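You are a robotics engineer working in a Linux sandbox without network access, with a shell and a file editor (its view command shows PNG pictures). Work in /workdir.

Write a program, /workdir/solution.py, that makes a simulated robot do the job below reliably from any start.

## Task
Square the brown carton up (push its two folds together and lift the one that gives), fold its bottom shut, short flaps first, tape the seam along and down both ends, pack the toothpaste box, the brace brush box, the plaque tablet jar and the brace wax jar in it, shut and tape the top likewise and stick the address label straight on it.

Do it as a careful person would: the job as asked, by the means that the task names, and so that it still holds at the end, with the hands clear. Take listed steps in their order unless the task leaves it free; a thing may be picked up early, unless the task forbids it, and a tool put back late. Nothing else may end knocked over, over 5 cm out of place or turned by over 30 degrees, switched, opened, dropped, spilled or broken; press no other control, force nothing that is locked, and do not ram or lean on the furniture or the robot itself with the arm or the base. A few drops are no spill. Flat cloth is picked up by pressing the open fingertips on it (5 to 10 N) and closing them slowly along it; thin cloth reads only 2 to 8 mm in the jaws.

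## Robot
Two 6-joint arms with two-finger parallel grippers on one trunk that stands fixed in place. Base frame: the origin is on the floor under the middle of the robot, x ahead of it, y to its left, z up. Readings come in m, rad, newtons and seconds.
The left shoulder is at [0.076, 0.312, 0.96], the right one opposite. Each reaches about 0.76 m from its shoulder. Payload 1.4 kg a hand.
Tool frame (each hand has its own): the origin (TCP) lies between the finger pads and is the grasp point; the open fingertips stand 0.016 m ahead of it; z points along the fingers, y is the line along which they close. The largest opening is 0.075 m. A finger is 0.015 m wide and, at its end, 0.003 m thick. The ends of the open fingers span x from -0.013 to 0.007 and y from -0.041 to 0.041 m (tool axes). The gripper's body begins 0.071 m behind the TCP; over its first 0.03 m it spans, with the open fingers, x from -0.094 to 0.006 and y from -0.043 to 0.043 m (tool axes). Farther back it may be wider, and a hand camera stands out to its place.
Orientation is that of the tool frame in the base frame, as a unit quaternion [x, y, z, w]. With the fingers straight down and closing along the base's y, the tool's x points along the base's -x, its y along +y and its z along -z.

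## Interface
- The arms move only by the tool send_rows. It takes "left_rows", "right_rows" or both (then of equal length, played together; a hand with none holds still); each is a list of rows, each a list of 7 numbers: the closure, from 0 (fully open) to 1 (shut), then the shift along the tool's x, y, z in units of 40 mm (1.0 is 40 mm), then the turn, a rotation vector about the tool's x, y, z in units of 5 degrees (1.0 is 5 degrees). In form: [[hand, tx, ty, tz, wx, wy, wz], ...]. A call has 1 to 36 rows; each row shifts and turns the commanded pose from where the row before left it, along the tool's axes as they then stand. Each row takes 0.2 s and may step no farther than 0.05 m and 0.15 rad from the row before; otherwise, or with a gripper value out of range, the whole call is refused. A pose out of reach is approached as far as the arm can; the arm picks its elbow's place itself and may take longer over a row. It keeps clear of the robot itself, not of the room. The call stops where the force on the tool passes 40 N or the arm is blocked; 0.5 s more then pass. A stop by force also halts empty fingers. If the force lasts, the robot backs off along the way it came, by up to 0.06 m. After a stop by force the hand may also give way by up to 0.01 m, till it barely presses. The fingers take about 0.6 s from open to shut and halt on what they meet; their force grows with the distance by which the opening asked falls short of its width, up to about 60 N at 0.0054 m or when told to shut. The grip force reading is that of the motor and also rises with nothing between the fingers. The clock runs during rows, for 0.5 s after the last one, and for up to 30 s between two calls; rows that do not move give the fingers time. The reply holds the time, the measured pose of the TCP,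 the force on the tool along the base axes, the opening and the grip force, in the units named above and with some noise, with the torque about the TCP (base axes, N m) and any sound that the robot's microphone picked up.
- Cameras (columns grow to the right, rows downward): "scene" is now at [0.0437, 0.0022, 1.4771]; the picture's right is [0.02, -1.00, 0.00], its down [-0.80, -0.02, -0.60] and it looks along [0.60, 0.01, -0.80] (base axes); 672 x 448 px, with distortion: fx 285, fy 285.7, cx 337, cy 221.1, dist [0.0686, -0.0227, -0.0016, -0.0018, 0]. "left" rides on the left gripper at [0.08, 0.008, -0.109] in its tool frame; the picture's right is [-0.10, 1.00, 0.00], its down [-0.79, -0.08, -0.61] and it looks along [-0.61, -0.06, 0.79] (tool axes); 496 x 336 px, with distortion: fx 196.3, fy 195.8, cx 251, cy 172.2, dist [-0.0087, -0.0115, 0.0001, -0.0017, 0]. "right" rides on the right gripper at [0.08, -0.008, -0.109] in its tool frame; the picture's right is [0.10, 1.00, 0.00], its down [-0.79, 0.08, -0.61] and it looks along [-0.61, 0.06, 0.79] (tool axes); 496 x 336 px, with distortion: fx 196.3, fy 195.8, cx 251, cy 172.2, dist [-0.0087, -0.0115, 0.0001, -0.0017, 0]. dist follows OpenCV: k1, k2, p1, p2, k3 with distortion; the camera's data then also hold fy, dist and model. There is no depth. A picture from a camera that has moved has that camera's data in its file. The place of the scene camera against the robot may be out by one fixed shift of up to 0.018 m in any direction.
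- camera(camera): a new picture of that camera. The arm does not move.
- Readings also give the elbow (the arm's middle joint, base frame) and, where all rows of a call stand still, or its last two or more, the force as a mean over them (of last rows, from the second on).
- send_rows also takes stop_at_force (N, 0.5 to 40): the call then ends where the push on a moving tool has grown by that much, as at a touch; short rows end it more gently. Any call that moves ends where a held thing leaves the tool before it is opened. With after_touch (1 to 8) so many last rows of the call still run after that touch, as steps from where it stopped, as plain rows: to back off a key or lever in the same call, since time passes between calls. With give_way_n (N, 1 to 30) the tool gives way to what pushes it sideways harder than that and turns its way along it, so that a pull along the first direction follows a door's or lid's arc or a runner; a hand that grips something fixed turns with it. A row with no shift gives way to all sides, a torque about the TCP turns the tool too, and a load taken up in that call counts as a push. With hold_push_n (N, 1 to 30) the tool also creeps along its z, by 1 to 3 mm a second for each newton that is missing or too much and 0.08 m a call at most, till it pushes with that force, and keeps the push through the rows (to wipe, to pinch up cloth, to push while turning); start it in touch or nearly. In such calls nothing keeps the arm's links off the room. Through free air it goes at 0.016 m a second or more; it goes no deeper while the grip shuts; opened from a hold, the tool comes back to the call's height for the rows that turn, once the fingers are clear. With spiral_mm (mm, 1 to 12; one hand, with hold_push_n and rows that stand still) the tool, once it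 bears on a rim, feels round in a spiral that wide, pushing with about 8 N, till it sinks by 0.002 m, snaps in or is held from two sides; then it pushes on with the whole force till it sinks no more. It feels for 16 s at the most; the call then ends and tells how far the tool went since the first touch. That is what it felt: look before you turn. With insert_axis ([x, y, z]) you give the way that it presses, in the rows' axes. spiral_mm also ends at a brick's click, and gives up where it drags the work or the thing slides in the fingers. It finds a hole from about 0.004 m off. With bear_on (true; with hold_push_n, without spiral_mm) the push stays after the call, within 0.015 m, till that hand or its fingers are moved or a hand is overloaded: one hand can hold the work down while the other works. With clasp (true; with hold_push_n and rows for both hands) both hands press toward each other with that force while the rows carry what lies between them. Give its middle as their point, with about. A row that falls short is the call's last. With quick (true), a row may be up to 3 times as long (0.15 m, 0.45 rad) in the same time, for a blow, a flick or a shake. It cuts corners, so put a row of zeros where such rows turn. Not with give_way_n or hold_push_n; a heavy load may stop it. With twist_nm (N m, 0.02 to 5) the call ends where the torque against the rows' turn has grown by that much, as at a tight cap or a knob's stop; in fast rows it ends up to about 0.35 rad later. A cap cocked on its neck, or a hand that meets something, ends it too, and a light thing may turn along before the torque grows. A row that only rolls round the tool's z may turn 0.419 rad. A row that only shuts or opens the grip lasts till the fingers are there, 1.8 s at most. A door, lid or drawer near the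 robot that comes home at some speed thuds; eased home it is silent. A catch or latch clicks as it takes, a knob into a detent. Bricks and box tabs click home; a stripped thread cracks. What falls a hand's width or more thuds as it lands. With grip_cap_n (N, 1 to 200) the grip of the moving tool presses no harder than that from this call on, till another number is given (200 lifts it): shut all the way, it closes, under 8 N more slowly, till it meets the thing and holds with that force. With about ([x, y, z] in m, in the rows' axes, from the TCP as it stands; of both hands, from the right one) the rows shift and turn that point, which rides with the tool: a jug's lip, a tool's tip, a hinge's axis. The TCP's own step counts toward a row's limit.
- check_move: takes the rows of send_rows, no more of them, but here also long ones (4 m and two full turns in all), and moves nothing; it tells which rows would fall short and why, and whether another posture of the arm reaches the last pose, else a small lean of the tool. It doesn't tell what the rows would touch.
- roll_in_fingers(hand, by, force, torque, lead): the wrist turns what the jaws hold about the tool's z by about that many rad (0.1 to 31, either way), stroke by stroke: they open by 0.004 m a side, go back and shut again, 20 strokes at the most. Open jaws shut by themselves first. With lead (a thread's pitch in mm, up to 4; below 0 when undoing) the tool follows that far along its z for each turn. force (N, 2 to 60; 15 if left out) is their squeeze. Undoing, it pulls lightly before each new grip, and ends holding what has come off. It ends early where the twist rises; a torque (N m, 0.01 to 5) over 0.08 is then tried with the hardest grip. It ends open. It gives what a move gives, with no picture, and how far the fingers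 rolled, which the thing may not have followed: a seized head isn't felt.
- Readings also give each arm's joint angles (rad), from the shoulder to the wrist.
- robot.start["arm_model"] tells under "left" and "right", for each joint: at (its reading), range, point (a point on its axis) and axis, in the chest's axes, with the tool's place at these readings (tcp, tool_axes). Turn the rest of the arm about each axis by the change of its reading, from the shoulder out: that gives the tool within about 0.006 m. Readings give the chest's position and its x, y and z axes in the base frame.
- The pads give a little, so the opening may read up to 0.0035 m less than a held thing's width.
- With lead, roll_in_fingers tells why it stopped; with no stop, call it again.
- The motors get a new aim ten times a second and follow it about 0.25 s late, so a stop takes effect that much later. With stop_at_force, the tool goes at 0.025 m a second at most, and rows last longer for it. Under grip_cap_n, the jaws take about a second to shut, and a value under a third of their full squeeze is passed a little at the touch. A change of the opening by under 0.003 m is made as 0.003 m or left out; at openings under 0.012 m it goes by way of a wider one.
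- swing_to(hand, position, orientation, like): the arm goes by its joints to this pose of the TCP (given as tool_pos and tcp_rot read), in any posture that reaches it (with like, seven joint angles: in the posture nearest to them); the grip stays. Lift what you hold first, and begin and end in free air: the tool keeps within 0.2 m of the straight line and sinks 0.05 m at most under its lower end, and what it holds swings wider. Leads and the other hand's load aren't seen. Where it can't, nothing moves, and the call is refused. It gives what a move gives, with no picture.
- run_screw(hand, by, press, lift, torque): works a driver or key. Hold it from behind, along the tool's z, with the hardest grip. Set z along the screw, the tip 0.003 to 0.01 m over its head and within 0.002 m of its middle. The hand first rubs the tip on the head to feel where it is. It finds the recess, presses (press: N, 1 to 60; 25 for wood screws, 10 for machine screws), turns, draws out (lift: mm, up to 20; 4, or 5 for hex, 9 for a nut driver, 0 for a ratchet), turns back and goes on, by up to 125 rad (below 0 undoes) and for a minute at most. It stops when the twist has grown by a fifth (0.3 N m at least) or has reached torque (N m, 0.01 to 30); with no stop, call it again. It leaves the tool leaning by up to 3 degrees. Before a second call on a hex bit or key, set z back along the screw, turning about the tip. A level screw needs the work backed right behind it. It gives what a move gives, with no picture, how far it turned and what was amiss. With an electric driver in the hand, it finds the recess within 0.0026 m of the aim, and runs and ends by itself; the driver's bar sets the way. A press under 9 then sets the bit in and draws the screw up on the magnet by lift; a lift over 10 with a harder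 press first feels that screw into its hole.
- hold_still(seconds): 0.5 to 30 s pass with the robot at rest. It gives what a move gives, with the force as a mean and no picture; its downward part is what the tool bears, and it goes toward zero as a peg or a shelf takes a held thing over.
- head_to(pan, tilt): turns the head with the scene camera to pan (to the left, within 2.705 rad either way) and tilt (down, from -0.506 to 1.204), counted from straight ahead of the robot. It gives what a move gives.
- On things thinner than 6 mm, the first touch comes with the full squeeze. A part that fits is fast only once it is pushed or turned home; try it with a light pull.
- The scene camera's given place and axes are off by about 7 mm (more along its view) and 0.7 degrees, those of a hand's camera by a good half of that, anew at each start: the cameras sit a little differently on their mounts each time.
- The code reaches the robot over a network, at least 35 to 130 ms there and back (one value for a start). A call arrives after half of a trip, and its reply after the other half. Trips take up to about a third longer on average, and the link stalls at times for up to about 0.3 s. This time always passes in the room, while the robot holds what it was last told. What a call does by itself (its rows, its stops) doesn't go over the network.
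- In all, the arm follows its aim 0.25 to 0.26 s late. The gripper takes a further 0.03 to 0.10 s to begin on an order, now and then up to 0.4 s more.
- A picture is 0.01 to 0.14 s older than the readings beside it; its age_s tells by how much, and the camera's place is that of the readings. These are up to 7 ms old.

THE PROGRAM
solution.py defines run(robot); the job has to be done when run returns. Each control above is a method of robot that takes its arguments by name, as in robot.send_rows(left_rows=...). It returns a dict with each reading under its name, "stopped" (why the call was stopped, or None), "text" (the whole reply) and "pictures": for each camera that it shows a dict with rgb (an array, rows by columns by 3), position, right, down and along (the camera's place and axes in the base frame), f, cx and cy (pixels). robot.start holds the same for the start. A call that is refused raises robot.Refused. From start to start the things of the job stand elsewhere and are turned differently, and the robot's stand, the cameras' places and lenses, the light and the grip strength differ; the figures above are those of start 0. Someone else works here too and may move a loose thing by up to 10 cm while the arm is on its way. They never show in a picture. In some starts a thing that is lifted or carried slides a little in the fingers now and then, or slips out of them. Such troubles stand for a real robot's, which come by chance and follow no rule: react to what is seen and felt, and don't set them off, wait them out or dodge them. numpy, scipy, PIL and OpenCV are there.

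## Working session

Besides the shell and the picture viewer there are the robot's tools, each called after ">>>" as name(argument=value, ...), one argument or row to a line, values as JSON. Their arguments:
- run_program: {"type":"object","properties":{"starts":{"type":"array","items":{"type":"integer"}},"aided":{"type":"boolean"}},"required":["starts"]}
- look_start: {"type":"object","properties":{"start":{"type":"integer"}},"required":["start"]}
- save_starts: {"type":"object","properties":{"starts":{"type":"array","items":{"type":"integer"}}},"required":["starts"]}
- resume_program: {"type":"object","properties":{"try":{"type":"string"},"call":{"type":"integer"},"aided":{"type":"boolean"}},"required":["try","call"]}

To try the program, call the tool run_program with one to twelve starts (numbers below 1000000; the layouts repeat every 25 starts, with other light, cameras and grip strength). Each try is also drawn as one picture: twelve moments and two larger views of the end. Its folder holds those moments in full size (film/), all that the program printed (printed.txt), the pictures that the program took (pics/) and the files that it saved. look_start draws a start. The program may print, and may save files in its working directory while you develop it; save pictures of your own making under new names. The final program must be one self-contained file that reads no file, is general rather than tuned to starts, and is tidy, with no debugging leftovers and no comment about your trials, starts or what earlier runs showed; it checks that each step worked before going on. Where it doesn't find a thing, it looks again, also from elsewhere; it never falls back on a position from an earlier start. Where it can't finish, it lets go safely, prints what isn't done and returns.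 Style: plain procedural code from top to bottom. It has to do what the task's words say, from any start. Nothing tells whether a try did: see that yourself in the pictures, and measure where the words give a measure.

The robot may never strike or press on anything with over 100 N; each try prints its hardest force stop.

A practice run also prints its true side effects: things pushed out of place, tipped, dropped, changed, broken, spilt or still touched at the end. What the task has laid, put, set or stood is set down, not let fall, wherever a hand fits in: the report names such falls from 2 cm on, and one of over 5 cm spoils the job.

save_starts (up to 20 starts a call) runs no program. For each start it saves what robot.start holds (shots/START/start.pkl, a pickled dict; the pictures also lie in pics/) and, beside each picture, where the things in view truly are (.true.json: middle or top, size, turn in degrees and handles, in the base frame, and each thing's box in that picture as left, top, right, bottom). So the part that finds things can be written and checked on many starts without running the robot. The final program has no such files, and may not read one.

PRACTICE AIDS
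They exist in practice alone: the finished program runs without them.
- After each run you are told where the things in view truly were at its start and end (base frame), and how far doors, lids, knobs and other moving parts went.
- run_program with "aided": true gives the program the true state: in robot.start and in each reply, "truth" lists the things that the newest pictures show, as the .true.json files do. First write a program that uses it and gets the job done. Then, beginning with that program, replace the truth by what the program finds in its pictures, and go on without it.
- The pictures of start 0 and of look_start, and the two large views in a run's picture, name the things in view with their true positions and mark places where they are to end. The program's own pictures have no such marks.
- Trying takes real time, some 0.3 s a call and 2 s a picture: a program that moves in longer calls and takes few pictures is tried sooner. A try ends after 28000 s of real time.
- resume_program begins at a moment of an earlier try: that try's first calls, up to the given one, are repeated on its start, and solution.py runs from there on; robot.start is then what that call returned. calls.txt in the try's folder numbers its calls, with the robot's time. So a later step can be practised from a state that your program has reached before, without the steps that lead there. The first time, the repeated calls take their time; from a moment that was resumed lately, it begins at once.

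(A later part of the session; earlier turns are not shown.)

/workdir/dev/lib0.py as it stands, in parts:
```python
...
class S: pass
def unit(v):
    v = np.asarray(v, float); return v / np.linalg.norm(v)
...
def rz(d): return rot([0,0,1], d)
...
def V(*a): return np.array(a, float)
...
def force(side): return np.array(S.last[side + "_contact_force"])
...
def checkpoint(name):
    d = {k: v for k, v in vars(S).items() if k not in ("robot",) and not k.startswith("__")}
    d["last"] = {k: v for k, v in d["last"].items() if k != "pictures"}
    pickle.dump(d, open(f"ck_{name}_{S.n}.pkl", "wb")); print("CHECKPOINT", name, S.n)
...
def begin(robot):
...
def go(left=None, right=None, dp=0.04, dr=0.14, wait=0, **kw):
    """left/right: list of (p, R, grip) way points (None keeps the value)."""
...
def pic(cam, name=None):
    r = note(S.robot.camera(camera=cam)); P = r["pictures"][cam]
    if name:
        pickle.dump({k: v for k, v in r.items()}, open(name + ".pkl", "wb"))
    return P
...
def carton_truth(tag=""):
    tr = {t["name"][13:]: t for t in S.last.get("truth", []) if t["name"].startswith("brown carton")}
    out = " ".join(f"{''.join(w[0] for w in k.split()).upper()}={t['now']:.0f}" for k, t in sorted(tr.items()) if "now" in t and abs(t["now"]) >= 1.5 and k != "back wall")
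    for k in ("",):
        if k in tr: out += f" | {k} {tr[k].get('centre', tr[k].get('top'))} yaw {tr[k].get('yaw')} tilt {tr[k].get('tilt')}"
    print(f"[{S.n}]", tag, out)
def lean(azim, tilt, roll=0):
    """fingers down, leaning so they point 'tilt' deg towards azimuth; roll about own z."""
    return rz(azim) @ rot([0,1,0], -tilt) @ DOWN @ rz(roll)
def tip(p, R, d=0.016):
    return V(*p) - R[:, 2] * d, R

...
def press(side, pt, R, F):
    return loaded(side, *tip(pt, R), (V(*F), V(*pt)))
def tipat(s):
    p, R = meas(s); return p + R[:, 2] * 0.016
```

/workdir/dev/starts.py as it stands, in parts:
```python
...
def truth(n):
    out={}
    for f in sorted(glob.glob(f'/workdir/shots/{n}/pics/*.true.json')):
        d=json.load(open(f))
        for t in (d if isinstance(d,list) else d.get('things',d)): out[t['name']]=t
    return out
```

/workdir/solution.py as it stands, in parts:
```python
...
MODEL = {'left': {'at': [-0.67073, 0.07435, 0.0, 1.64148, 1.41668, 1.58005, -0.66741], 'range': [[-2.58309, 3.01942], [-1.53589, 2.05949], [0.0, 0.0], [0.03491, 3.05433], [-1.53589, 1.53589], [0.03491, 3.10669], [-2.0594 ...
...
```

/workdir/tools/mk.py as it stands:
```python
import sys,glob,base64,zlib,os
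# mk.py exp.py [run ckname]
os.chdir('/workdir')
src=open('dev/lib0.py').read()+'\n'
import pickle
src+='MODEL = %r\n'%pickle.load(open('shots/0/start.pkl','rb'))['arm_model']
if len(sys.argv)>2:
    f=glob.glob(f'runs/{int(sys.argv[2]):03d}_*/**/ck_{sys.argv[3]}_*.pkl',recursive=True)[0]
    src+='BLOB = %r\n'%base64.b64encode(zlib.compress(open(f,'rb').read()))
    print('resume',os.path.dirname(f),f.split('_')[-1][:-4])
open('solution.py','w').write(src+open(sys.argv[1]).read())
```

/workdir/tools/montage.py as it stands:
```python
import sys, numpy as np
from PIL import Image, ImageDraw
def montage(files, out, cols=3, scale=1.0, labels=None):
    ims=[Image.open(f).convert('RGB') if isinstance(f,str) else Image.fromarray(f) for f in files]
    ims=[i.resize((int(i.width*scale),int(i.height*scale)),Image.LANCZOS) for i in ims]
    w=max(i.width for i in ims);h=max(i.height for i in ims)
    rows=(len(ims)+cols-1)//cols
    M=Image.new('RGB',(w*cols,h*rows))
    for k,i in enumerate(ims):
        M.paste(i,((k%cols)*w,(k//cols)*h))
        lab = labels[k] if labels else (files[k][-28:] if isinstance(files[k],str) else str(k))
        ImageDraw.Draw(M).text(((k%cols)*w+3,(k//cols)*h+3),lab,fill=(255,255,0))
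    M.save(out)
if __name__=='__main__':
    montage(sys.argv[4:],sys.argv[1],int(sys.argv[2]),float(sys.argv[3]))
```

View /workdir/tmp/m3.png

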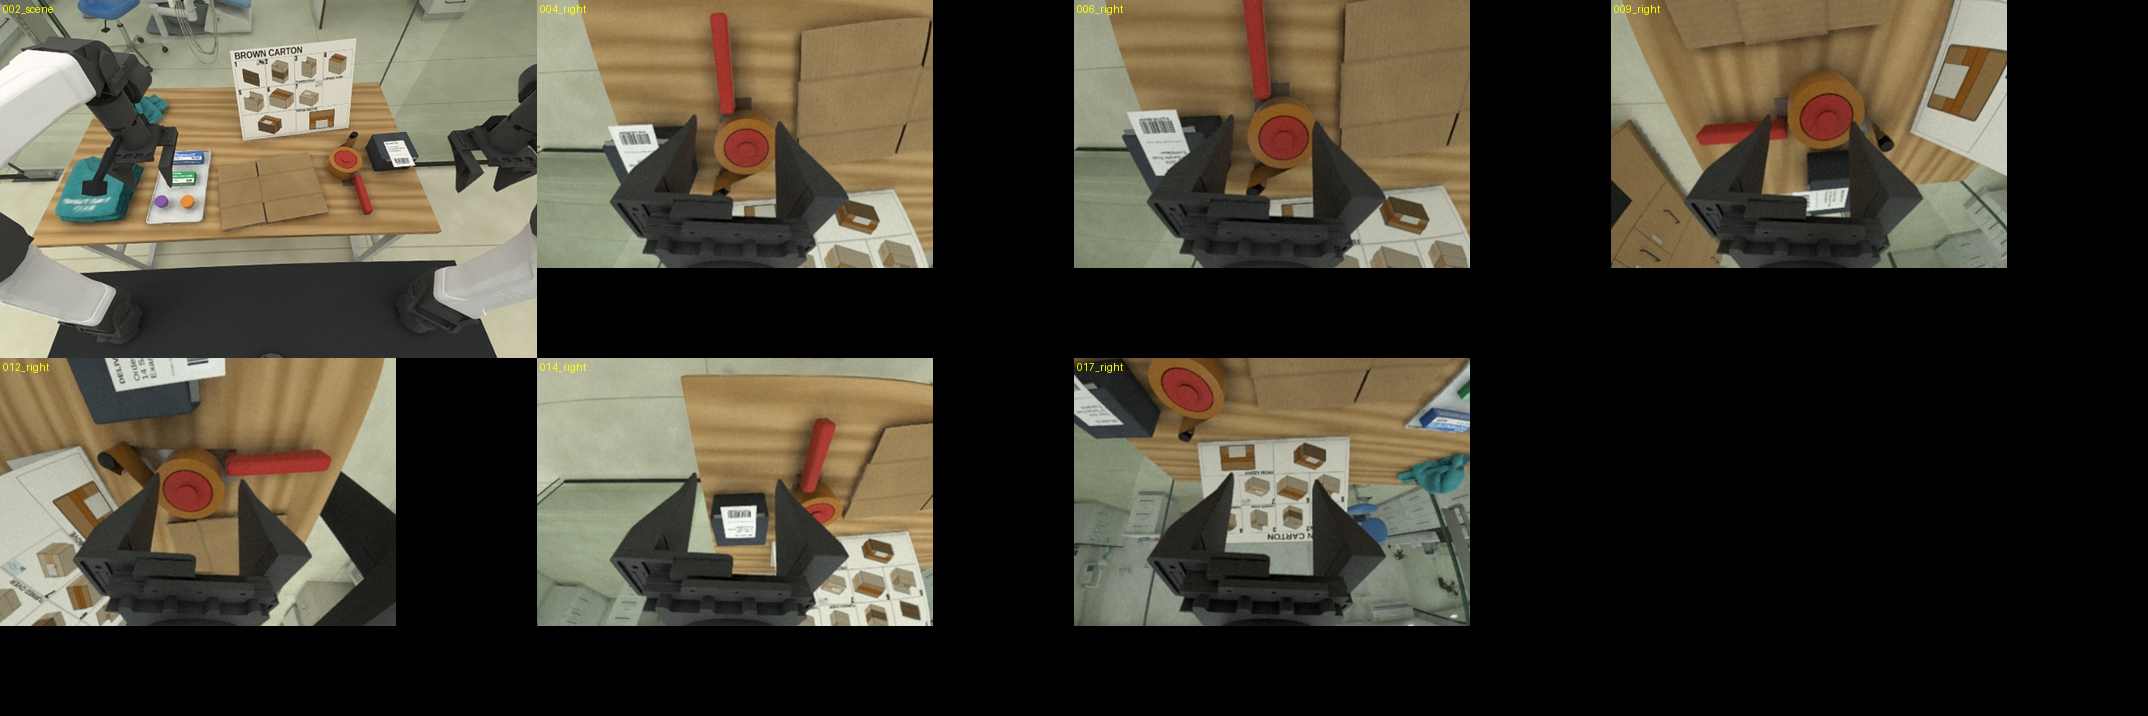

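View /workdir/tmp/m4.png

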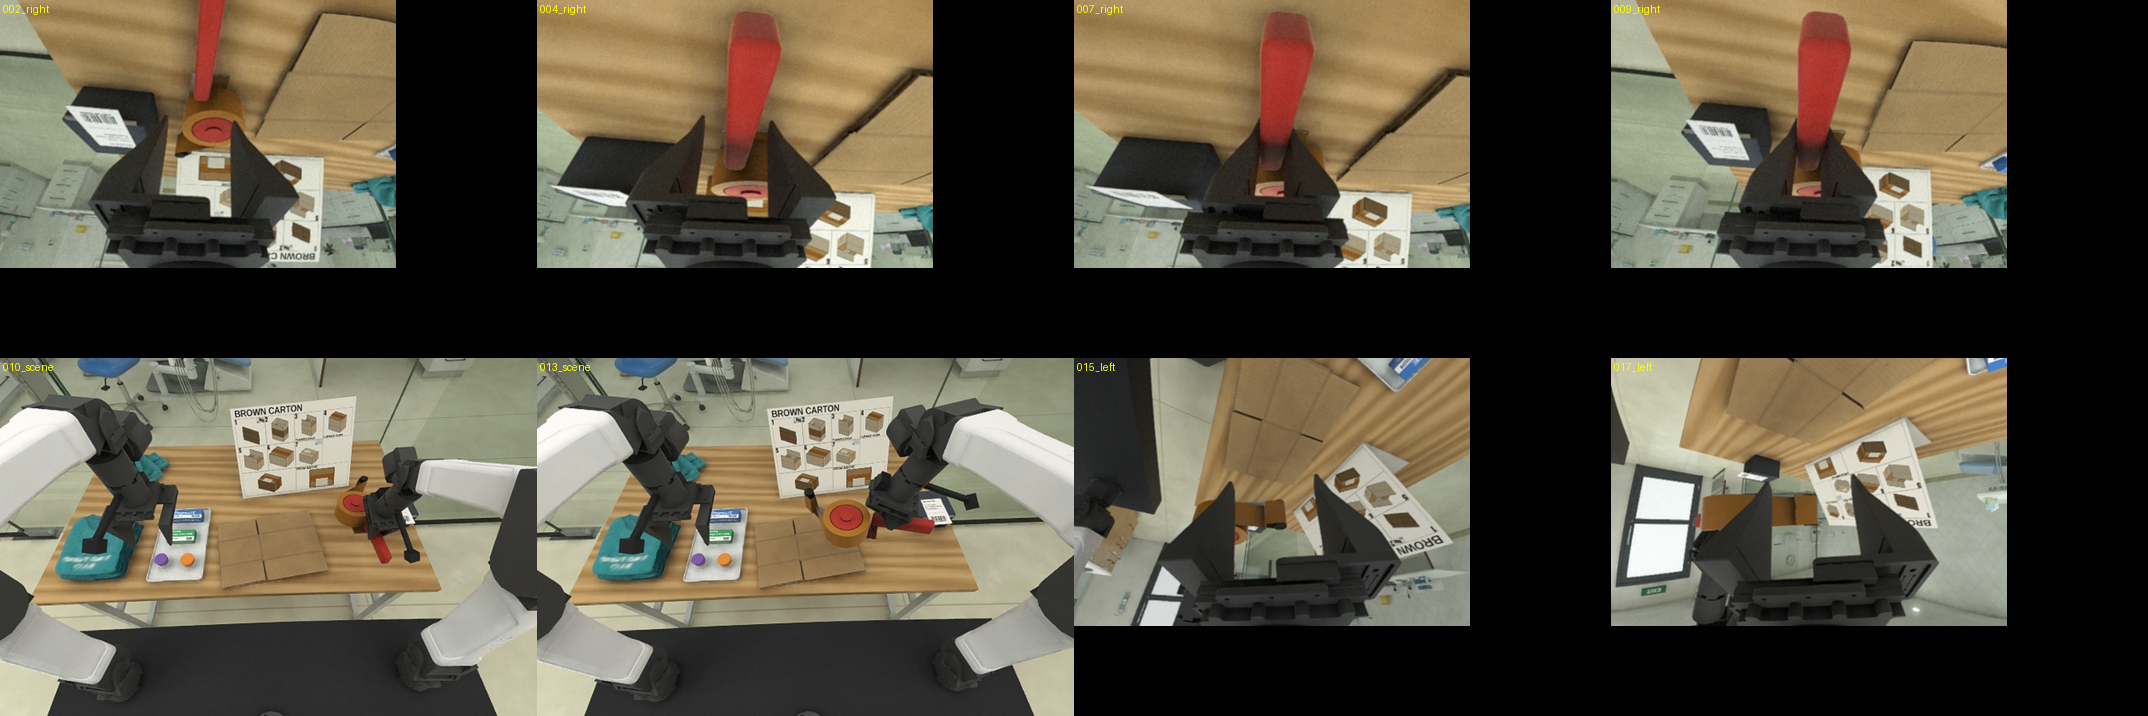

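```bash
cd /workdir && ls runs/005_start6/pics runs/006_start6/pics | grep png; python3 - <<'E'
from PIL import Image
a=Image.open('runs/006_start6/pics/013_left.png').crop((140,0,400,170)).resize((1040,680),Image.LANCZOS)
b=Image.open('runs/006_start6/pics/017_left.png').crop((140,0,400,170)).resize((1040,680),Image.LANCZOS)
m=Image.new('RGB',(2080,680));m.paste(a,(0,0));m.paste(b,(1040,0));m.save('tmp/m.png')
E
python3 tools/last.py -r 5 -c 3 -s 1 -o tmp/m5.png; cat runs/005_start6/solution.py | sed -n '/^def run/,$p'
```

```text
000_left.png
000_right.png
000_scene.png
009_left.png
011_left.png
013_left.png
010_left.png
013_left.png
015_left.png
017_left.png
/workdir/runs/005_start6 3
def run(robot):
    begin(robot); show("start")
    g = V(0.473,-0.28,0.769); G = rz(4)
    h = g + G @ V(-0.07,-0.018,0)
    R = G @ rot([0,1,0],-20) @ DOWN
    go(right=[(h+V(0,0,0.1), R, 0.2)])
    r=go(right=[(h+V(0,0,-0.003), R, 0.2)],dp=0.02)
    r=go(right=[(None,None,1)],wait=3)
    r=go(right=[(h+V(0,0,0.12), R, 1)],dp=0.02)
    R2 = rz(70) @ R
    r=go(right=[(V(0.3,-0.15,0.85), R2, 1)]); show("e")
    tip = V(0.3,-0.15,0.84)+rz(70)@G@V(0.19,-0.02,0)
    for c,up in [(tip+V(0.0,0.0,0.15),[-1,0,0]),(tip+V(-0.03,0.0,0.13),[-1,0,0]),(tip+V(0.0,0.07,0.11),[-1,0,0])]:
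        p,Rl = peek(c,tip,"left",up)
        r=go(left=[(p+V(0,0,0.04),Rl,0),(p,Rl,0)]); show("l"); txt(r); pic("left")
    print(S.truth["red tape gun"])
```

View /workdir/tmp/m.png

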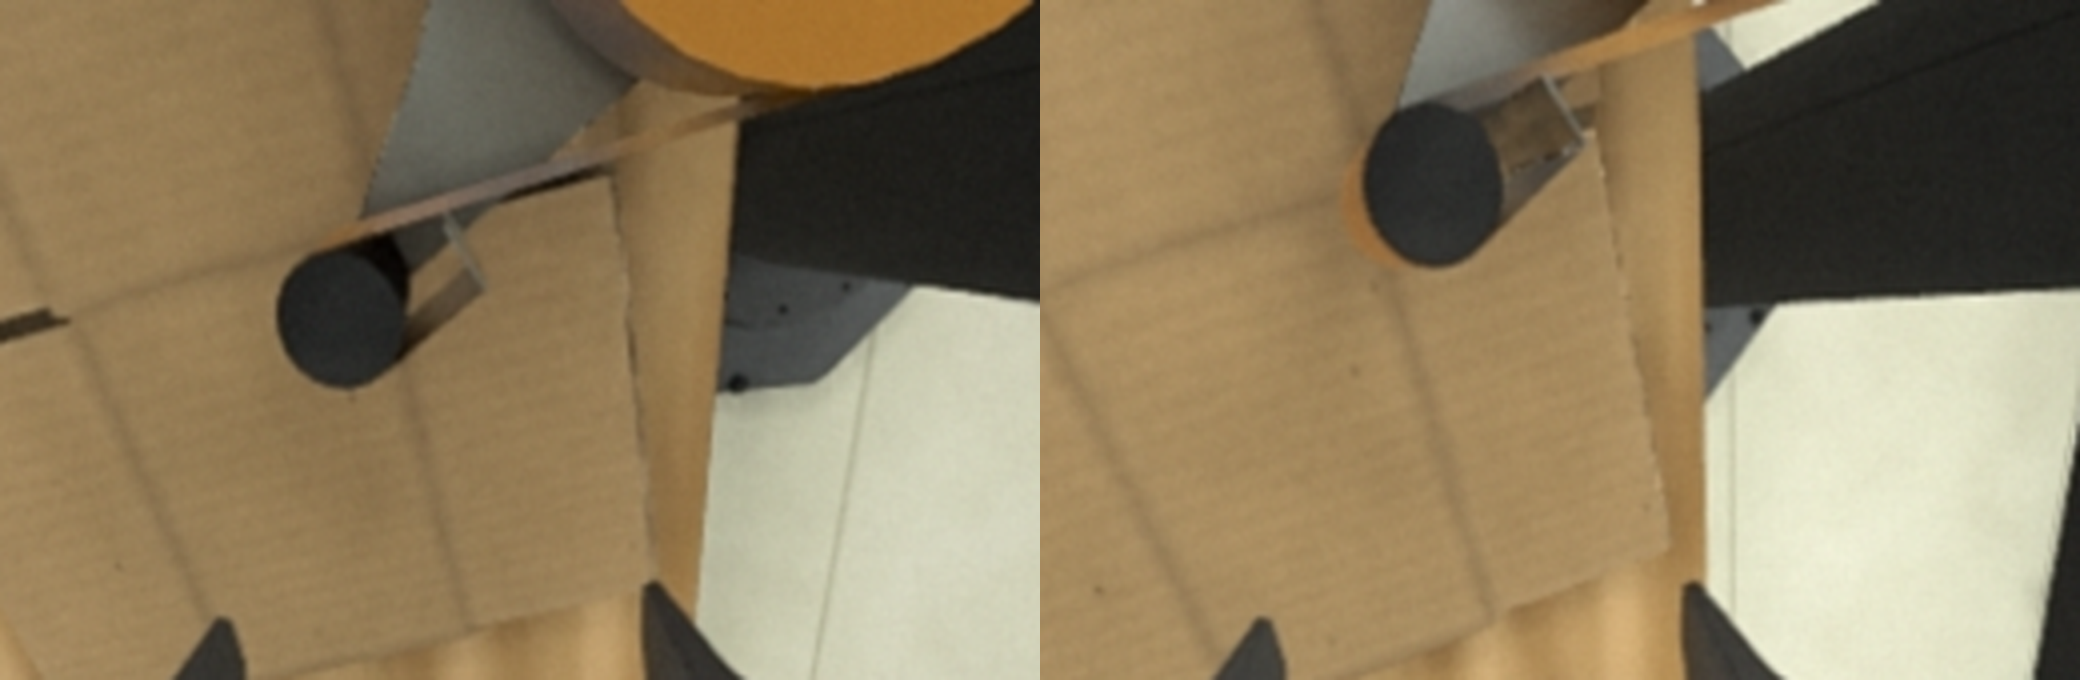

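View /workdir/tmp/m5.png

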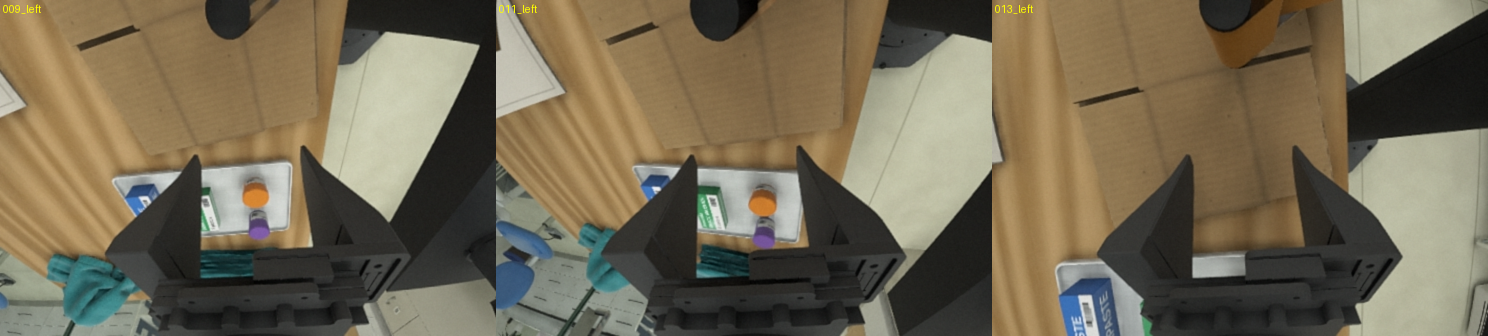

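```bash
cd /workdir && cat runs/017_start1/solution.py | sed -n '/^def run/,$p'; cat runs/017_start1/printed.txt | cut -c1-200; cat runs/013_start1/solution.py | sed -n '/^def run/,$p'
```

```text
def run(robot):
    begin(robot); S.log=[]; S.model=MODEL
    t = S.truth["brown carton"]; c = V(*t["centre"]); c[2]=0.74; G = rz(t["yaw"]+90)
    W = lambda *v: c + G @ V(*v)
    loc=lambda s: G.T@(tipat(s)-c)
    x=0
    cfgs=[(28,"down",DOWN),(28,"over12",lean(-90,12,-90)),(28,"fwd25",lean(0,25,0)),(28,"flare",lean(90,8,0)),(18,"down",DOWN),(40,"down",DOWN)]
    for ll,name,R0 in cfgs:
        RL=G@lean(-90,ll,-90); RR=G@R0
        L=lambda F,N=18: press("left",W(x,0.104,0.003),RL,G@V(0,-F,-N))
        go(left=tip(W(x,0.108,0.02),RL),right=tip(W(x,-0.26,0.02),RR),dp=0.02)
        go(left=L(0),right=tip(W(x,-0.26,0.003),RR),dp=0.005); z=0.003+(0.002-loc("right")[2])*0.7
        go(right=tip(W(x,-0.18,z),RR),dp=0.005); y=loc("right")[1]
        go(left=L(6),right=press("right",W(x,y,z+0.02),RR,G@V(0,8,0)),dp=0.005); out=""
        for F in (11,14,17,20,24,28):
            y=loc("right")[1]
            go(left=L(F*0.75),right=press("right",W(x,y,z+0.02),RR,G@V(0,F,0)),dp=0.01,dr=0.04); pic("scene")
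            a=S.truth["brown carton back wall"]["now"]; out+=f" {-force('right')[1]:.0f}N:{180-a:.0f}"
            if a<176: break
        print(ll,name,out,np.round(loc("right")*1000),np.round(loc("left")*1000))
        go(left=L(0),right=press("right",W(x,y,z+0.015),RR,G@V(0,2,0)),dp=0.02); go(right=tip(W(x,-0.26,0.02),RR),dp=0.02)
        go(left=tip(W(x,0.108,0.02),RL),dp=0.01)
28 down  12N:2 15N:2 18N:2 22N:2 26N:2 28N:2 [   9. -205.   26.] [ -5. 110.   4.]
28 over12  11N:2 15N:2 18N:2 22N:2 25N:2 28N:12 [  11. -204.   27.] [ -5. 110.   4.]
28 fwd25  11N:2 15N:2 16N:2 22N:2 25N:7 [   1. -208.   20.] [ -5. 111.   3.]
28 flare  12N:2 14N:2 17N:2 22N:2 25N:2 31N:2 [  18. -213.   30.] [ -4. 111.   4.]
18 down  13N:2 15N:2 18N:2 21N:2 27N:2 29N:2 [  10. -202.   25.] [ -4. 111.   2.]
40 down  12N:2 13N:2 18N:2 21N:2 18N:2 19N:2 [   1. -141.   21.] [-3. 77. 21.]
def run(robot):
    begin(robot); S.log=[]
    S.model=MODEL
    # shove the gun aside (experiment only)
    go(right=tip(V(0.42,-0.25,0.83),DOWN)); go(right=tip(V(0.42,-0.25,0.755),DOWN),dp=0.02); go(right=tip(V(0.42,-0.36,0.755),DOWN),dp=0.01); go(right=tip(V(0.42,-0.3,0.85),DOWN))
    t = S.truth["brown carton"]; c = V(*t["centre"]); c[2]=0.74; G = rz(t["yaw"]+90)
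    W = lambda *v: c + G @ V(*v)
    RL = G@lean(-90,30,-90); RR = G@lean(90,35,90); x=0
    go(left=tip(W(x,0.109,0.03),RL), right=tip(W(x,-0.25,0.06),RR))
    go(right=tip(W(x,-0.25,0.02),RR),dp=0.01)
    go(left=press("left",W(x,0.109,0.003),RL,(0,-5,-18)), right=tip(W(x,-0.25,-0.005),RR),dp=0.005); show("down")
    z0=tipat("right")[2]; print("z0",z0-0.74, tipat("left")-c)
    checkpoint("b")
    for h in (0.0,0.002,0.004,0.006,0.008):
        z=z0-0.74+h+0.002
        go(right=tip(W(x,-0.25,z),RR),dp=0.01); z+=z0+h-tipat("right")[2]
        go(right=tip(W(x,-0.225,z),RR),dp=0.005); a=tipat("right")[2]-z0; y=(G.T@(tipat("right")-c))[1]
        go(right=press("right",W(x,y+0.002,z),RR,G@V(0,20,0)),dp=0.01,dr=0.05,wait=1); show(f"h{h} {a:.4f} {tipat('right')[2]-z0:.4f}","right")
        go(right=press("right",W(x,y+0.002,z+0.015),RR,G@V(0,20,0)),dp=0.005,wait=1); print(f"   lift {tipat('right')[2]-z0:.4f}"); pic("scene"); carton_truth()
        if S.truth["brown carton left wall"]["now"]>4: break
        go(right=[press("right",W(x,y+0.002,z),RR,G@V(0,20,0)),tip(W(x,-0.25,z),RR)],dp=0.015)
```

```bash
cd /workdir && cat runs/013_start1/printed.txt | cut -c1-260;  cat runs/014_start1/solution.py | sed -n '/^def run/,$p'; cat runs/014_start1/printed.txt | cut -c1-260; cat runs/015_start1/solution.py | sed -n '/^def run/,$p'; cat runs/015_start1/printed.txt | cut -c1-260
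```

```text
[22] down | l p=[0.385 0.158 0.756] e=[13 -7 37] r=[-4.4 -0.7  1.2] F=[-1.3  4.7 18.2] w=0.0000 | r p=[ 0.42 -0.22  0.76] e=[ 2  2 12] r=[ 0.8 -0.7  0.2] F=[-0.9  0.9  4.3] w=0.0000
z0 0.006916635268048199 [-0.015  0.114  0.002]
CHECKPOINT b 22
[25] h0.0 -0.0012 0.0379 | r p=[ 0.398 -0.126  0.795] e=[ 1 -1 -1] r=[-0.1 -0.4 -0.2] F=[0.1 0.1 1. ] w=0.0000
   lift 0.0496
   TRUE  BBF=0 BTF=0 BW=178 FBF=0 FTF=0 LBF=0 LTF=0 LW=2 |  [0.399, 0.055, 0.744] yaw -87.0 tilt 1 | inside [0.355, 0.051, 0.816] yaw -87.0 tilt None
[31] h0.002 0.0024 0.0411 | r p=[ 0.397 -0.124  0.798] e=[ 0 -1 -2] r=[-0.2  0.1 -0.2] F=[ 0.4 -1.1  0.4] w=0.0000
   lift 0.0547
   TRUE  BBF=0 BTF=0 BW=178 FBF=0 FTF=0 LBF=0 LTF=0 LW=2 |  [0.399, 0.054, 0.744] yaw -87.0 tilt 1 | inside [0.355, 0.051, 0.815] yaw -87.0 tilt None
[37] h0.004 0.0033 0.0426 | r p=[ 0.396 -0.125  0.799] e=[-1  0 -2] r=[-0.2  0.2 -0.2] F=[-0.2  0.3 -0.2] w=0.0000
   lift 0.0559
   TRUE  BBF=0 BTF=0 BW=178 FBF=0 FTF=0 LBF=0 LTF=0 LW=2 |  [0.399, 0.054, 0.743] yaw -87.0 tilt 1 | inside [0.355, 0.051, 0.815] yaw -87.0 tilt None
[43] h0.006 0.0046 0.0455 | r p=[ 0.397 -0.125  0.802] e=[ 0  0 -1] r=[-0.1 -0.2  0.2] F=[ 0.3 -1.1  0.5] w=0.0000
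   lift 0.0576
   TRUE  BBF=0 BTF=0 BW=178 FBF=0 FTF=0 LBF=0 LTF=0 LW=2 |  [0.399, 0.054, 0.743] yaw -87.0 tilt 1 | inside [0.355, 0.051, 0.815] yaw -87.0 tilt None
[49] h0.008 0.0078 0.0492 | r p=[ 0.398 -0.125  0.806] e=[ 1 -1  0] r=[-0.1 -0.4  0.3] F=[-0.3 -0.1 -0.4] w=0.0000
   lift 0.0607
   TRUE  BBF=0 BTF=0 BW=178 FBF=0 FTF=0 LBF=0 LTF=0 LW=2 |  [0.399, 0.054, 0.743] yaw -87.0 tilt 1 | inside [0.355, 0.051, 0.815] yaw -87.0 tilt None
def run(robot):
    begin(robot); S.log=[]
    S.model=MODEL
    t = S.truth["brown carton"]; c = V(*t["centre"]); c[2]=0.74; G = rz(t["yaw"]+90)
    W = lambda *v: c + G @ V(*v)
    RL = G@lean(-90,30,-90); RR = G@lean(90,25,90); x=0
    loc=lambda s: G.T@(tipat(s)-c)
    go(right=tip(W(x,-0.262,0.03),RR),dp=0.01)
    go(right=tip(W(x,-0.262,-0.008),RR),dp=0.004,wait=1); show("down","right")
    z0=loc("right")[2]; print("z0",z0, loc("left")); pic("right"); pic("left")
    for h in (0.0,0.002,0.004,0.006):
        z=z0+h
        for k in range(2):
            go(right=tip(W(x,-0.255,z),RR),dp=0.01); z+=(z0+h-loc("right")[2])*0.7
        go(right=tip(W(x,-0.215,z),RR),dp=0.005); a=loc("right"); y=a[1]
        go(right=press("right",W(x,y+0.002,z),RR,G@V(0,18,0)),dp=0.01,dr=0.05,wait=1); show(f"h{h} {a*1000} {loc('right')*1000}","right"); pic("right")
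        go(right=press("right",W(x,y+0.002,z+0.02),RR,G@V(0,18,0)),dp=0.004,wait=1); print(f"   lift {loc('right')*1000} L {loc('left')*1000}"); pic("right"); pic("scene"); carton_truth()
        if S.truth["brown carton left wall"]["now"]>4: break
        go(right=[press("right",W(x,y+0.002,z),RR,G@V(0,18,0)),tip(W(x,-0.255,z),RR)],dp=0.015)
[24] down | r p=[ 0.419 -0.231  0.753] e=[1 0 6] r=[ 0.2 -0.1 -0. ] F=[-1.2 -0.3  3.6] w=0.0000
z0 -0.0017766799352381124 [-0.007  0.114  0.002]
[30] h0.0 [   3.512 -220.297   -0.567] [   4.901 -211.604    0.492] | r p=[ 0.42  -0.181  0.755] e=[ 18 -65 -27] r=[-15.9  -4.3  -2. ] F=[  1.5 -14.1  -0.4] w=0.0000
   lift [   4.513 -211.077   17.192] L [ -6.942 116.985   1.859]
   TRUE  BTF=0 BW=178 FBF=0 LBF=0 LTF=0 LW=2 RBF=-0 RW=2 |  [0.398, 0.057, 0.747] yaw -86.0 tilt 3 | inside [0.353, 0.057, 0.818] yaw -86.0 tilt None
[39] h0.002 [  -1.012 -218.283   -0.432] [   2.456 -211.134    1.893] | r p=[ 0.418 -0.18   0.756] e=[ 16 -67 -30] r=[-15.9  -3.8  -2.2] F=[  2.4 -15.7  -0.2] w=0.0000
   lift [   3.382 -210.211   22.833] L [ -7.02  117.418   1.845]
   TRUE  BTF=0 BW=178 FBF=0 LBF=0 LTF=0 LW=2 RBF=-0 RW=2 |  [0.397, 0.058, 0.748] yaw -86.0 tilt 4 | inside [0.352, 0.059, 0.82] yaw -86.0 tilt None
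[48] h0.004 [  -0.602 -218.092    0.924] [   1.197 -211.43     3.251] | r p=[ 0.416 -0.181  0.758] e=[ 14 -67 -29] r=[-15.4  -3.6  -2.2] F=[  3.3 -16.9   0.4] w=0.0000
   lift [   2.962 -210.119   24.364] L [ -7.206 117.632   1.745]
   TRUE  BTF=0 BW=178 FBF=0 LBF=0 LTF=0 LW=2 RBF=-0 RW=2 |  [0.396, 0.058, 0.748] yaw -86.0 tilt 4 | inside [0.351, 0.06, 0.82] yaw -86.0 tilt None
[57] h0.006 [  -1.358 -218.104    3.196] [   2.743 -210.733    6.55 ] | r p=[ 0.418 -0.18   0.761] e=[ 16 -66 -29] r=[-15.4  -4.   -2.3] F=[  0.5 -16.1   0.9] w=0.0000
   lift [   3.33  -209.943   26.364] L [ -7.27  118.165   1.73 ]
   TRUE  BTF=0 BW=178 FBF=0 LBF=0 LTF=0 LW=2 RBF=-0 RW=2 |  [0.394, 0.058, 0.748] yaw -86.0 tilt 4 | inside [0.349, 0.06, 0.82] yaw -86.0 tilt None
def run(robot):
    begin(robot); S.log=[]
    S.model=MODEL
    t = S.truth["brown carton"]; c = V(*t["centre"]); c[2]=0.74; G = rz(t["yaw"]+90)
    W = lambda *v: c + G @ V(*v)
    RL = G@lean(-90,30,-90); x=0
    loc=lambda s: G.T@(tipat(s)-c)
    mm=lambda s: np.round(loc(s)*1000,1)
    L=lambda F: press("left",W(x,0.109,0.003),RL,G@V(0,-F,-18))
    for ln,h,F in ((25,0.003,28),(25,0.006,28),(0,0.003,18),(0,0.003,28)):
        RR = G@lean(90,ln,90)
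        go(right=tip(W(x,-0.255,0.03),RR),dp=0.02)
        go(right=tip(W(x,-0.255,h),RR),dp=0.005); z=h+(h-0.002-loc("right")[2])*0.7
        go(right=tip(W(x,-0.215,z),RR),dp=0.005); a=mm("right"); y=loc("right")[1]
        go(left=L(F*0.7),right=press("right",W(x,y+0.002,z),RR,G@V(0,F,0)),dp=0.01,dr=0.04,wait=1); print(f"ln{ln} h{h} F{F} {a} {mm('right')}",force("right"),force("left")); pic("left")
        go(right=press("right",W(x,y+0.002,z+0.02),RR,G@V(0,F,0)),dp=0.004,wait=1); print(f"   lift {mm('right')} L {mm('left')}"); pic("right"); pic("scene"); carton_truth()
        if S.truth["brown carton left wall"]["now"]>4: break
        go(right=press("right",W(x,y+0.002,z),RR,G@V(0,F,0)),dp=0.015)
        go(left=L(5),right=tip(W(x,-0.255,z),RR),dp=0.015)
ln25 h0.003 F28 [   0.2 -220.6   -0.4] [   3.8 -210.3    2.4] [  2.9 -24.6  -0.8] [-0.8 17.7 20.3]
   lift [   3.7 -209.6   20.6] L [ -7.3 109.6   3.9]
   TRUE  BTF=0 BW=178 FBF=0 LBF=-0 LTF=0 LW=2 RBF=0 RW=2 |  [0.399, 0.055, 0.748] yaw -85.0 tilt 3 | inside [0.353, 0.055, 0.819] yaw -85.0 tilt None
ln25 h0.006 F28 [   0.2 -220.5    1.4] [   0.9 -210.6    5.1] [  1.5 -25.7  -0.6] [-2.1 18.2 18.7]
   lift [   0.7 -210.    23.9] L [ -7.1 109.6   4.1]
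   TRUE  BBF=-0 BW=178 FBF=1 LBF=-0 LTF=0 LW=2 RBF=0 RW=2 |  [0.402, 0.055, 0.748] yaw -83.0 tilt 3 | inside [0.358, 0.054, 0.82] yaw -83.0 tilt None
ln0 h0.003 F18 [   0.4 -220.6    2.1] [   1.5 -214.3    2.4] [  0.9 -18.4   0.2] [-1.1 12.9 18.1]
   lift [   1.7 -212.9   18.3] L [ -7.1 111.2   3.3]
   TRUE  BBF=0 BW=172 FBF=1 FTF=0 LBF=-0 LTF=0 LW=8 RBF=0 |  [0.404, 0.055, 0.742] yaw -83.0 tilt 0 | inside [0.359, 0.049, 0.814] yaw -83.0 tilt None
```

```bash
cd /workdir && cat > dev/e1.py <<'E'
def run(robot):
    begin(robot); S.log=[]; S.model=MODEL
    t = S.truth["brown carton"]; c = V(*t["centre"]); c[2]=0.74; G = rz(t["yaw"]+90)
    W = lambda *v: c + G @ V(*v)
    loc=lambda s: G.T@(tipat(s)-c)
    mm=lambda s: np.round(loc(s)*1000,1)
    x=0; ln=25
    RL=G@lean(-90,28,-90); RR=G@lean(90,ln,90)
    L=lambda F,N=18: press("left",W(x,0.106,0.003),RL,G@V(0,-F,-N))
    for w in (0.010,0.014,0.018,0.022):
        g=1-w/0.075; zc=(w/2+0.003)*np.sin(np.radians(ln))
        go(left=L(0),right=tip(W(x,-0.26,0.03),RR)+(g,),dp=0.02,wait=2)
        go(right=press("right",W(x,-0.26,zc-0.002),RR,(0,0,-4)),dp=0.005); a=mm("right")
        go(right=press("right",W(x,-0.235,zc-0.002),RR,G@V(0,6,-2)),dp=0.005); b=mm("right"); y=loc("right")[1]; z=loc("right")[2]
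        go(left=L(5),right=press("right",W(x,y,z+0.015),RR,G@V(0,7,0)),dp=0.005); out=""
        for F in (10,13,16,20,24):
            y=loc("right")[1]
            go(left=L(F*0.75),right=press("right",W(x,y,z+0.02),RR,G@V(0,F,0)),dp=0.01,dr=0.04); pic("scene")
            th=180-S.truth["brown carton back wall"]["now"]; out+=f" {-force('right')[1]:.0f}N:{th:.0f}"
            if th>4: break
        print(f"w{S.last['right_gripper_width']:.4f}",out,a,b,mm("right"),mm("left")); pic("right")
        go(left=L(0),right=press("right",W(x,y,z+0.015),RR,G@V(0,2,0)),dp=0.02); go(right=tip(W(x,-0.26,0.03),RR),dp=0.02)
E
python3 tools/mk.py dev/e1.py 13 b
```

```text
resume runs/013_start1 22
```

>>> resume_program(
  try="runs/013_start1",
  call=22,
  aided=true,
)

```text
start 1: the program ran to its end; ended at 102 s after 58 calls; force stops 0; side effects: pk gun was pushed out of place; pk carton is still touched; pk carton left is still touched; picture: runs/023_start1/film.png
truly, at the start (base frame, m): brown carton middle [0.454, 0.01, 0.742], turned -90.0 degrees; toothpaste box middle [0.559, 0.249, 0.759], turned -91.0 degrees; brown carton inside top [0.409, 0.01, 0.813], turned -90.0 degrees; brace brush box middle [0.476, 0.251, 0.755], turned -91.0 degrees; plaque tablet jar middle [0.382, 0.292, 0.764], turned -91.0 degrees; brace wax jar middle [0.381, 0.214, 0.76], turned -91.0 degrees; address label middle [0.452, -0.475, 0.815], turned -99.0 degrees; folded teal t-shirt middle [0.444, 0.482, 0.792], turned -90.0 degrees; folded teal t-shirt middle [0.445, 0.483, 0.771], turned -89.0 degrees; label feeder middle [0.483, -0.479, 0.777], turned -99.0 degrees; folded teal t-shirt middle [0.449, 0.476, 0.75], turned -91.0 degrees; red tape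 gun middle [0.463, -0.299, 0.769], turned 2.0 degrees; brown carton back bottom flap middle [0.368, -0.13, 0.751], turned to 0.0 degrees (shut 90.0, open 0.0); white goods tray middle [0.461, 0.251, 0.745], turned -91.0 degrees; brown carton back wall middle [0.454, -0.13, 0.751], turned to 178.0 degrees (shut 90.0, open 0.0)
truly, at the end (base frame, m): brown carton middle [0.4, 0.052, 0.742], turned -83.0 degrees; toothpaste box middle [0.559, 0.249, 0.759], turned -91.0 degrees; brown carton inside top [0.356, 0.047, 0.814], turned -83.0 degrees; brace brush box middle [0.476, 0.251, 0.755], turned -91.0 degrees; plaque tablet jar middle [0.382, 0.292, 0.764], turned -91.0 degrees; brace wax jar middle [0.381, 0.214, 0.76], turned -91.0 degrees; address label middle [0.452, -0.475, 0.815], turned -99.0 degrees; brown carton left wall middle [0.397, 0.082, 0.748], turned to 2.0 degrees (shut 90.0, open 0.0); brown carton right wall middle [0.421, -0.117, 0.744], turned to 2.0 degrees (shut 90.0, open 0.0); brown carton left top flap middle [0.479, 0.092, 0.748], turned to 0.0 degrees (shut 90.0, open 0.0); brown carton left bottom flap middle [0.315, 0.072, 0.748], turned to 0.0 degrees (shut 90.0, open 0.0); white goods tray middle [0.461, 0.251, 0.745], turned -91.0 degrees; brown carton right bottom flap middle [0.339, -0.127, 0.744], turned to 0.2 degrees (shut 90.0, open 0.0); brown carton back wall middle [0.417, -0.087, 0.75], turned to 178.0 degrees (shut 90.0, open 0.0); brown carton front top flap middle [0.486, 0.063, 0.742], turned to 0.3 degrees (shut 90.0, open 0.0); brown carton front bottom flap middle [0.315, 0.042, 0.742], turned to 0.2 degrees (shut 90.0, open 0.0)
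truly, parts that move: brown carton back bottom flap turns from 90 (shut) to 0 (open) degrees: 0 at the start, 0 to 0.1 on the way, 0.1 at the end; brown carton back wall turns from 90 (shut) to 0 (open) degrees: 178 at the start, 169.8 to 178 on the way, 178 at the end; brown carton right wall turns from 90 (shut) to 0 (open) degrees: 2 at the start, 2 to 10.2 on the way, 2 at the end; brown carton left wall turns from 90 (shut) to 0 (open) degrees: 2 at the start, 2 to 10.2 on the way, 2 at the end; brown carton left bottom flap turns from 90 (shut) to 0 (open) degrees: 0 at the start, 0 to 0 on the way, 0 at the end; brown carton right bottom flap turns from 90 (shut) to 0 (open) degrees: -0 at the start, -0 to 0.2 on the way, 0.2 at the end; brown carton left top flap turns from 90 (shut) to 0 (open) degrees: 0 at the start, 0 to 0 on the way, 0 at the end; brown carton back top flap turns from 90 (shut) to 0 (open) degrees: 0 at the start, 0 to 0.1 on the way, 0.1 at the end
w0.0089  11N:2 14N:10 [   0.8 -262.5    0.7] [  -0.1 -225.4    2.5] [   1.7 -218.6   24.1] [ -7.1 111.6   2.8]
w0.0125  9N:2 15N:2 17N:8 [   1.4 -262.7    1.7] [  -1.5 -226.8    3.1] [   3.2 -220.    25.3] [ -7.  110.9   3.1]
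   TXT: right hand out of reach, approached as far as the arm can: row 12 (row 12: the arm would meet the other arm; short by 0.008 m and 0.0 rad)
w0.0182  -1N:2 2N:2 0N:2 -1N:2 4N:2 [   1.  -261.3    2.3] [  -0.5 -228.5    4.1] [ -9.5 128.6 104.1] [ -5.2 101.9   4.2]
w0.0241  12N:2 16N:2 20N:2 21N:2 23N:2 [   7.  -247.5    3. ] [  10.1 -214.2    5.1] [  27.7 -196.6   21.8] [ -5.7 106.3   3.9]
```

```bash
cd /workdir
cat > dev/e1.py <<'E'
def run(robot):
    begin(robot); S.log=[]; S.model=MODEL
    t = S.truth["brown carton"]; c = V(*t["centre"]); c[2]=0.74; G = rz(t["yaw"]+90)
    W = lambda *v: c + G @ V(*v)
    loc=lambda s: G.T@(tipat(s)-c)
    mm=lambda s: np.round(loc(s)*1000).astype(int)
    x=0
    RL=G@lean(-90,28,-90)
    L=lambda F,N=18: press("left",W(x,0.106,0.003),RL,G@V(0,-F,-N))
    for ln,w in ((25,0.005),(25,0.008),(25,0.011),(18,0.012),(18,0.016),(18,0.020),(12,0.024)):
        RR=G@lean(90,ln,90)
        g=1-w/0.075; zc=(w/2+0.003)*np.sin(np.radians(ln))
        go(left=L(0),right=tip(W(x,-0.262,0.03),RR)+(0.7,),dp=0.02); go(right=(None,None,g),wait=3)
        go(right=press("right",W(x,-0.262,zc-0.002),RR,(0,0,-4)),dp=0.005); a=mm("right")
        go(right=press("right",W(x,-0.235,zc-0.002),RR,G@V(0,6,-2)),dp=0.005); b=mm("right"); y=loc("right")[1]; z=loc("right")[2]; y0=y
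        go(left=L(5),right=press("right",W(x,y,z+0.015),RR,G@V(0,7,0)),dp=0.005); out=""
        for F in (10,12,14,17,20,24):
            y=loc("right")[1]
            if y>y0+0.025: out+=" SLIP"; break
            go(left=L(F*0.75),right=press("right",W(x,y,z+0.02),RR,G@V(0,F,0)),dp=0.01,dr=0.04); pic("scene")
            th=180-S.truth["brown carton back wall"]["now"]; out+=f" {-force('right')[1]:.0f}:{th:.0f}"
            if th>4: break
        print(ln,f"w{S.last['right_gripper_width']:.4f}",out,a,b,mm("right"))
        go(left=L(0),right=press("right",W(x,min(y,y0+0.01),z+0.015),RR,G@V(0,2,0)),dp=0.02); go(right=tip(W(x,-0.262,0.03),RR),dp=0.02)
E
python3 tools/mk.py dev/e1.py 13 b
```

```text
resume runs/013_start1 22
```

>>> resume_program(
  try="runs/013_start1",
  call=22,
  aided=true,
)

```text
start 1: the program ran to its end; ended at 146 s after 97 calls; force stops 0; side effects: pk gun was pushed out of place; picture: runs/024_start1/film.png
truly, at the start (base frame, m): brown carton middle [0.454, 0.01, 0.742], turned -90.0 degrees; toothpaste box middle [0.559, 0.249, 0.759], turned -91.0 degrees; brown carton inside top [0.409, 0.01, 0.813], turned -90.0 degrees; brace brush box middle [0.476, 0.251, 0.755], turned -91.0 degrees; plaque tablet jar middle [0.382, 0.292, 0.764], turned -91.0 degrees; brace wax jar middle [0.381, 0.214, 0.76], turned -91.0 degrees; address label middle [0.452, -0.475, 0.815], turned -99.0 degrees; folded teal t-shirt middle [0.444, 0.482, 0.792], turned -90.0 degrees; folded teal t-shirt middle [0.445, 0.483, 0.771], turned -89.0 degrees; label feeder middle [0.483, -0.479, 0.777], turned -99.0 degrees; folded teal t-shirt middle [0.449, 0.476, 0.75], turned -91.0 degrees; red tape gun middle [0.463, -0.299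, 0.769], turned 2.0 degrees; brown carton back bottom flap middle [0.368, -0.13, 0.751], turned to 0.0 degrees (shut 90.0, open 0.0); white goods tray middle [0.461, 0.251, 0.745], turned -91.0 degrees; brown carton back wall middle [0.454, -0.13, 0.751], turned to 178.0 degrees (shut 90.0, open 0.0)
truly, at the end (base frame, m): brown carton middle [0.399, 0.054, 0.742], turned -86.0 degrees; toothpaste box middle [0.559, 0.249, 0.759], turned -91.0 degrees; brown carton inside top [0.354, 0.051, 0.813], turned -86.0 degrees; brace brush box middle [0.476, 0.251, 0.755], turned -91.0 degrees; plaque tablet jar middle [0.382, 0.292, 0.764], turned -91.0 degrees; brace wax jar middle [0.381, 0.214, 0.76], turned -91.0 degrees; address label middle [0.452, -0.475, 0.815], turned -99.0 degrees; brown carton left wall middle [0.397, 0.084, 0.748], turned to 2.0 degrees (shut 90.0, open 0.0); brown carton left bottom flap middle [0.314, 0.078, 0.748], turned to 0.0 degrees (shut 90.0, open 0.0); brown carton left top flap middle [0.479, 0.09, 0.748], turned to 0.0 degrees (shut 90.0, open 0.0); white goods tray middle [0.461, 0.251, 0.745], turned -91.0 degrees; brown carton right wall middle [0.411, -0.116, 0.744], turned to 2.0 degrees (shut 90.0, open 0.0); brown carton front bottom flap middle [0.313, 0.048, 0.742], turned to 0.1 degrees (shut 90.0, open 0.0); brown carton front top flap middle [0.485, 0.06, 0.742], turned to 0.1 degrees (shut 90.0, open 0.0); brown carton right bottom flap middle [0.328, -0.121, 0.744], turned to -0.0 degrees (shut 90.0, open 0.0); red tape gun middle [0.479, -0.353, 0.769], turned 14.0 degrees
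truly, parts that move: brown carton back bottom flap turns from 90 (shut) to 0 (open) degrees: 0 at the start, 0 to 0 on the way, 0 at the end; brown carton back wall turns from 90 (shut) to 0 (open) degrees: 178 at the start, 168.5 to 178 on the way, 174.4 at the end; brown carton right wall turns from 90 (shut) to 0 (open) degrees: 2 at the start, 2 to 11.5 on the way, 2 at the end; brown carton left wall turns from 90 (shut) to 0 (open) degrees: 2 at the start, 2 to 11.5 on the way, 2 at the end; brown carton left bottom flap turns from 90 (shut) to 0 (open) degrees: 0 at the start, 0 to 0 on the way, 0 at the end; brown carton right bottom flap turns from 90 (shut) to 0 (open) degrees: -0 at the start, -0.1 to -0 on the way, -0 at the end; brown carton left top flap turns from 90 (shut) to 0 (open) degrees: 0 at the start, 0 to 0 on the way, 0 at the end; brown carton back top flap turns from 90 (shut) to 0 (open) degrees: 0 at the start, 0 to 0 on the way, -0 at the end
25 w0.0040  11:2 13:2 15:2 18:2 22:2 24:12 [  -2 -265    0] [  -1 -224    1] [  10 -212   27]
25 w0.0063  10:2 13:2 16:2 17:2 21:11 [  -1 -264    0] [  -2 -224    2] [   8 -214   27]
25 w0.0099  10:2 12:10 [  -1 -265    1] [  -2 -225    3] [   4 -219   23]
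18 w0.0106  9:2 13:2 15:2 16:10 [  -2 -264    1] [  -1 -226    2] [   4 -218   23]
18 w0.0149  11:2 12:2 12:10 [  -2 -264    1] [  -1 -227    3] [   2 -221   24]
18 w0.0201  11:2 13:4 [  -2 -264    2] [  -3 -229    3] [   1 -225   22]
12 w0.0231  10:2 13:5 [  -3 -263    1] [   1 -231    3] [   3 -226   23]
```

```bash
cd /workdir
cat > dev/e1.py <<'E'
def run(robot):
    begin(robot); S.log=[]; S.model=MODEL
    t = S.truth["brown carton"]; c = V(*t["centre"]); c[2]=0.74; G = rz(t["yaw"]+90)
    W = lambda *v: c + G @ V(*v)
    loc=lambda s: G.T@(tipat(s)-c)
    mm=lambda s: np.round(loc(s)*1000).astype(int)
    def tr(tag): pic("scene"); carton_truth(f"{tag} L{mm('left')} R{mm('right')} {np.round(force('left'))}{np.round(force('right'))}")
    x=0
    RL=G@lean(-90,28,-90)
    L=lambda F,N=18: press("left",W(x,0.106,0.003),RL,G@V(0,-F,-N))
    ln,w=18,0.015
    RR=G@lean(90,ln,90)
    g=1-w/0.075; zc=(w/2+0.003)*np.sin(np.radians(ln))
    go(left=L(0),right=tip(W(x,-0.262,0.03),RR)+(0.7,),dp=0.02); go(right=(None,None,g),wait=3)
    go(right=press("right",W(x,-0.262,zc-0.002),RR,(0,0,-4)),dp=0.005)
    go(right=press("right",W(x,-0.235,zc-0.002),RR,G@V(0,6,-2)),dp=0.005); y=loc("right")[1]; z=loc("right")[2]
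    def arc(th,F,N=0,ln=18):
        a=np.radians(th); d=V(0,0.14*(1-np.cos(a)),0.14*np.sin(a)-0.005); u=unit(V(0,0.34,0)-d)
        return press("right",W(*(V(x,y,z)+d)),G@lean(90,ln,90),G@(u*F-V(0,0,N)))
    go(left=L(5),right=arc(8,7),dp=0.005)
    go(left=L(12),right=arc(10,18),dp=0.01,dr=0.04); tr("10")
    go(left=L(6),right=[arc(14,12),arc(22,8)],dp=0.01,dr=0.04); tr("22")
    go(left=L(4,12),right=[arc(32,6),arc(45,5)],dp=0.012,dr=0.04); tr("45")
    go(right=[arc(58,4,0,22),arc(70,3,2,26)],dp=0.012,dr=0.04); tr("70")
    go(right=[arc(82,3,6,30)],dp=0.012,dr=0.04); tr("82")
    go(left=[tip(W(x,0.13,0.04),RL),tip(W(x,0.22,0.12),RL)],dp=0.02); tr("off")
    checkpoint("c")
    go(right=[arc(95,1.5,6,30),arc(105,1,5,30),arc(114,0,4,30)],dp=0.012); tr("114")
    go(right=[arc(102,0,3,30),arc(90,0,2,30)],dp=0.012); tr("90")
    go(right=tip(W(x,-0.13,0.19),G@lean(90,40,90)),dp=0.02); tr("free")
    checkpoint("d")
E
python3 tools/mk.py dev/e1.py 13 b
```

```text
resume runs/013_start1 22
```

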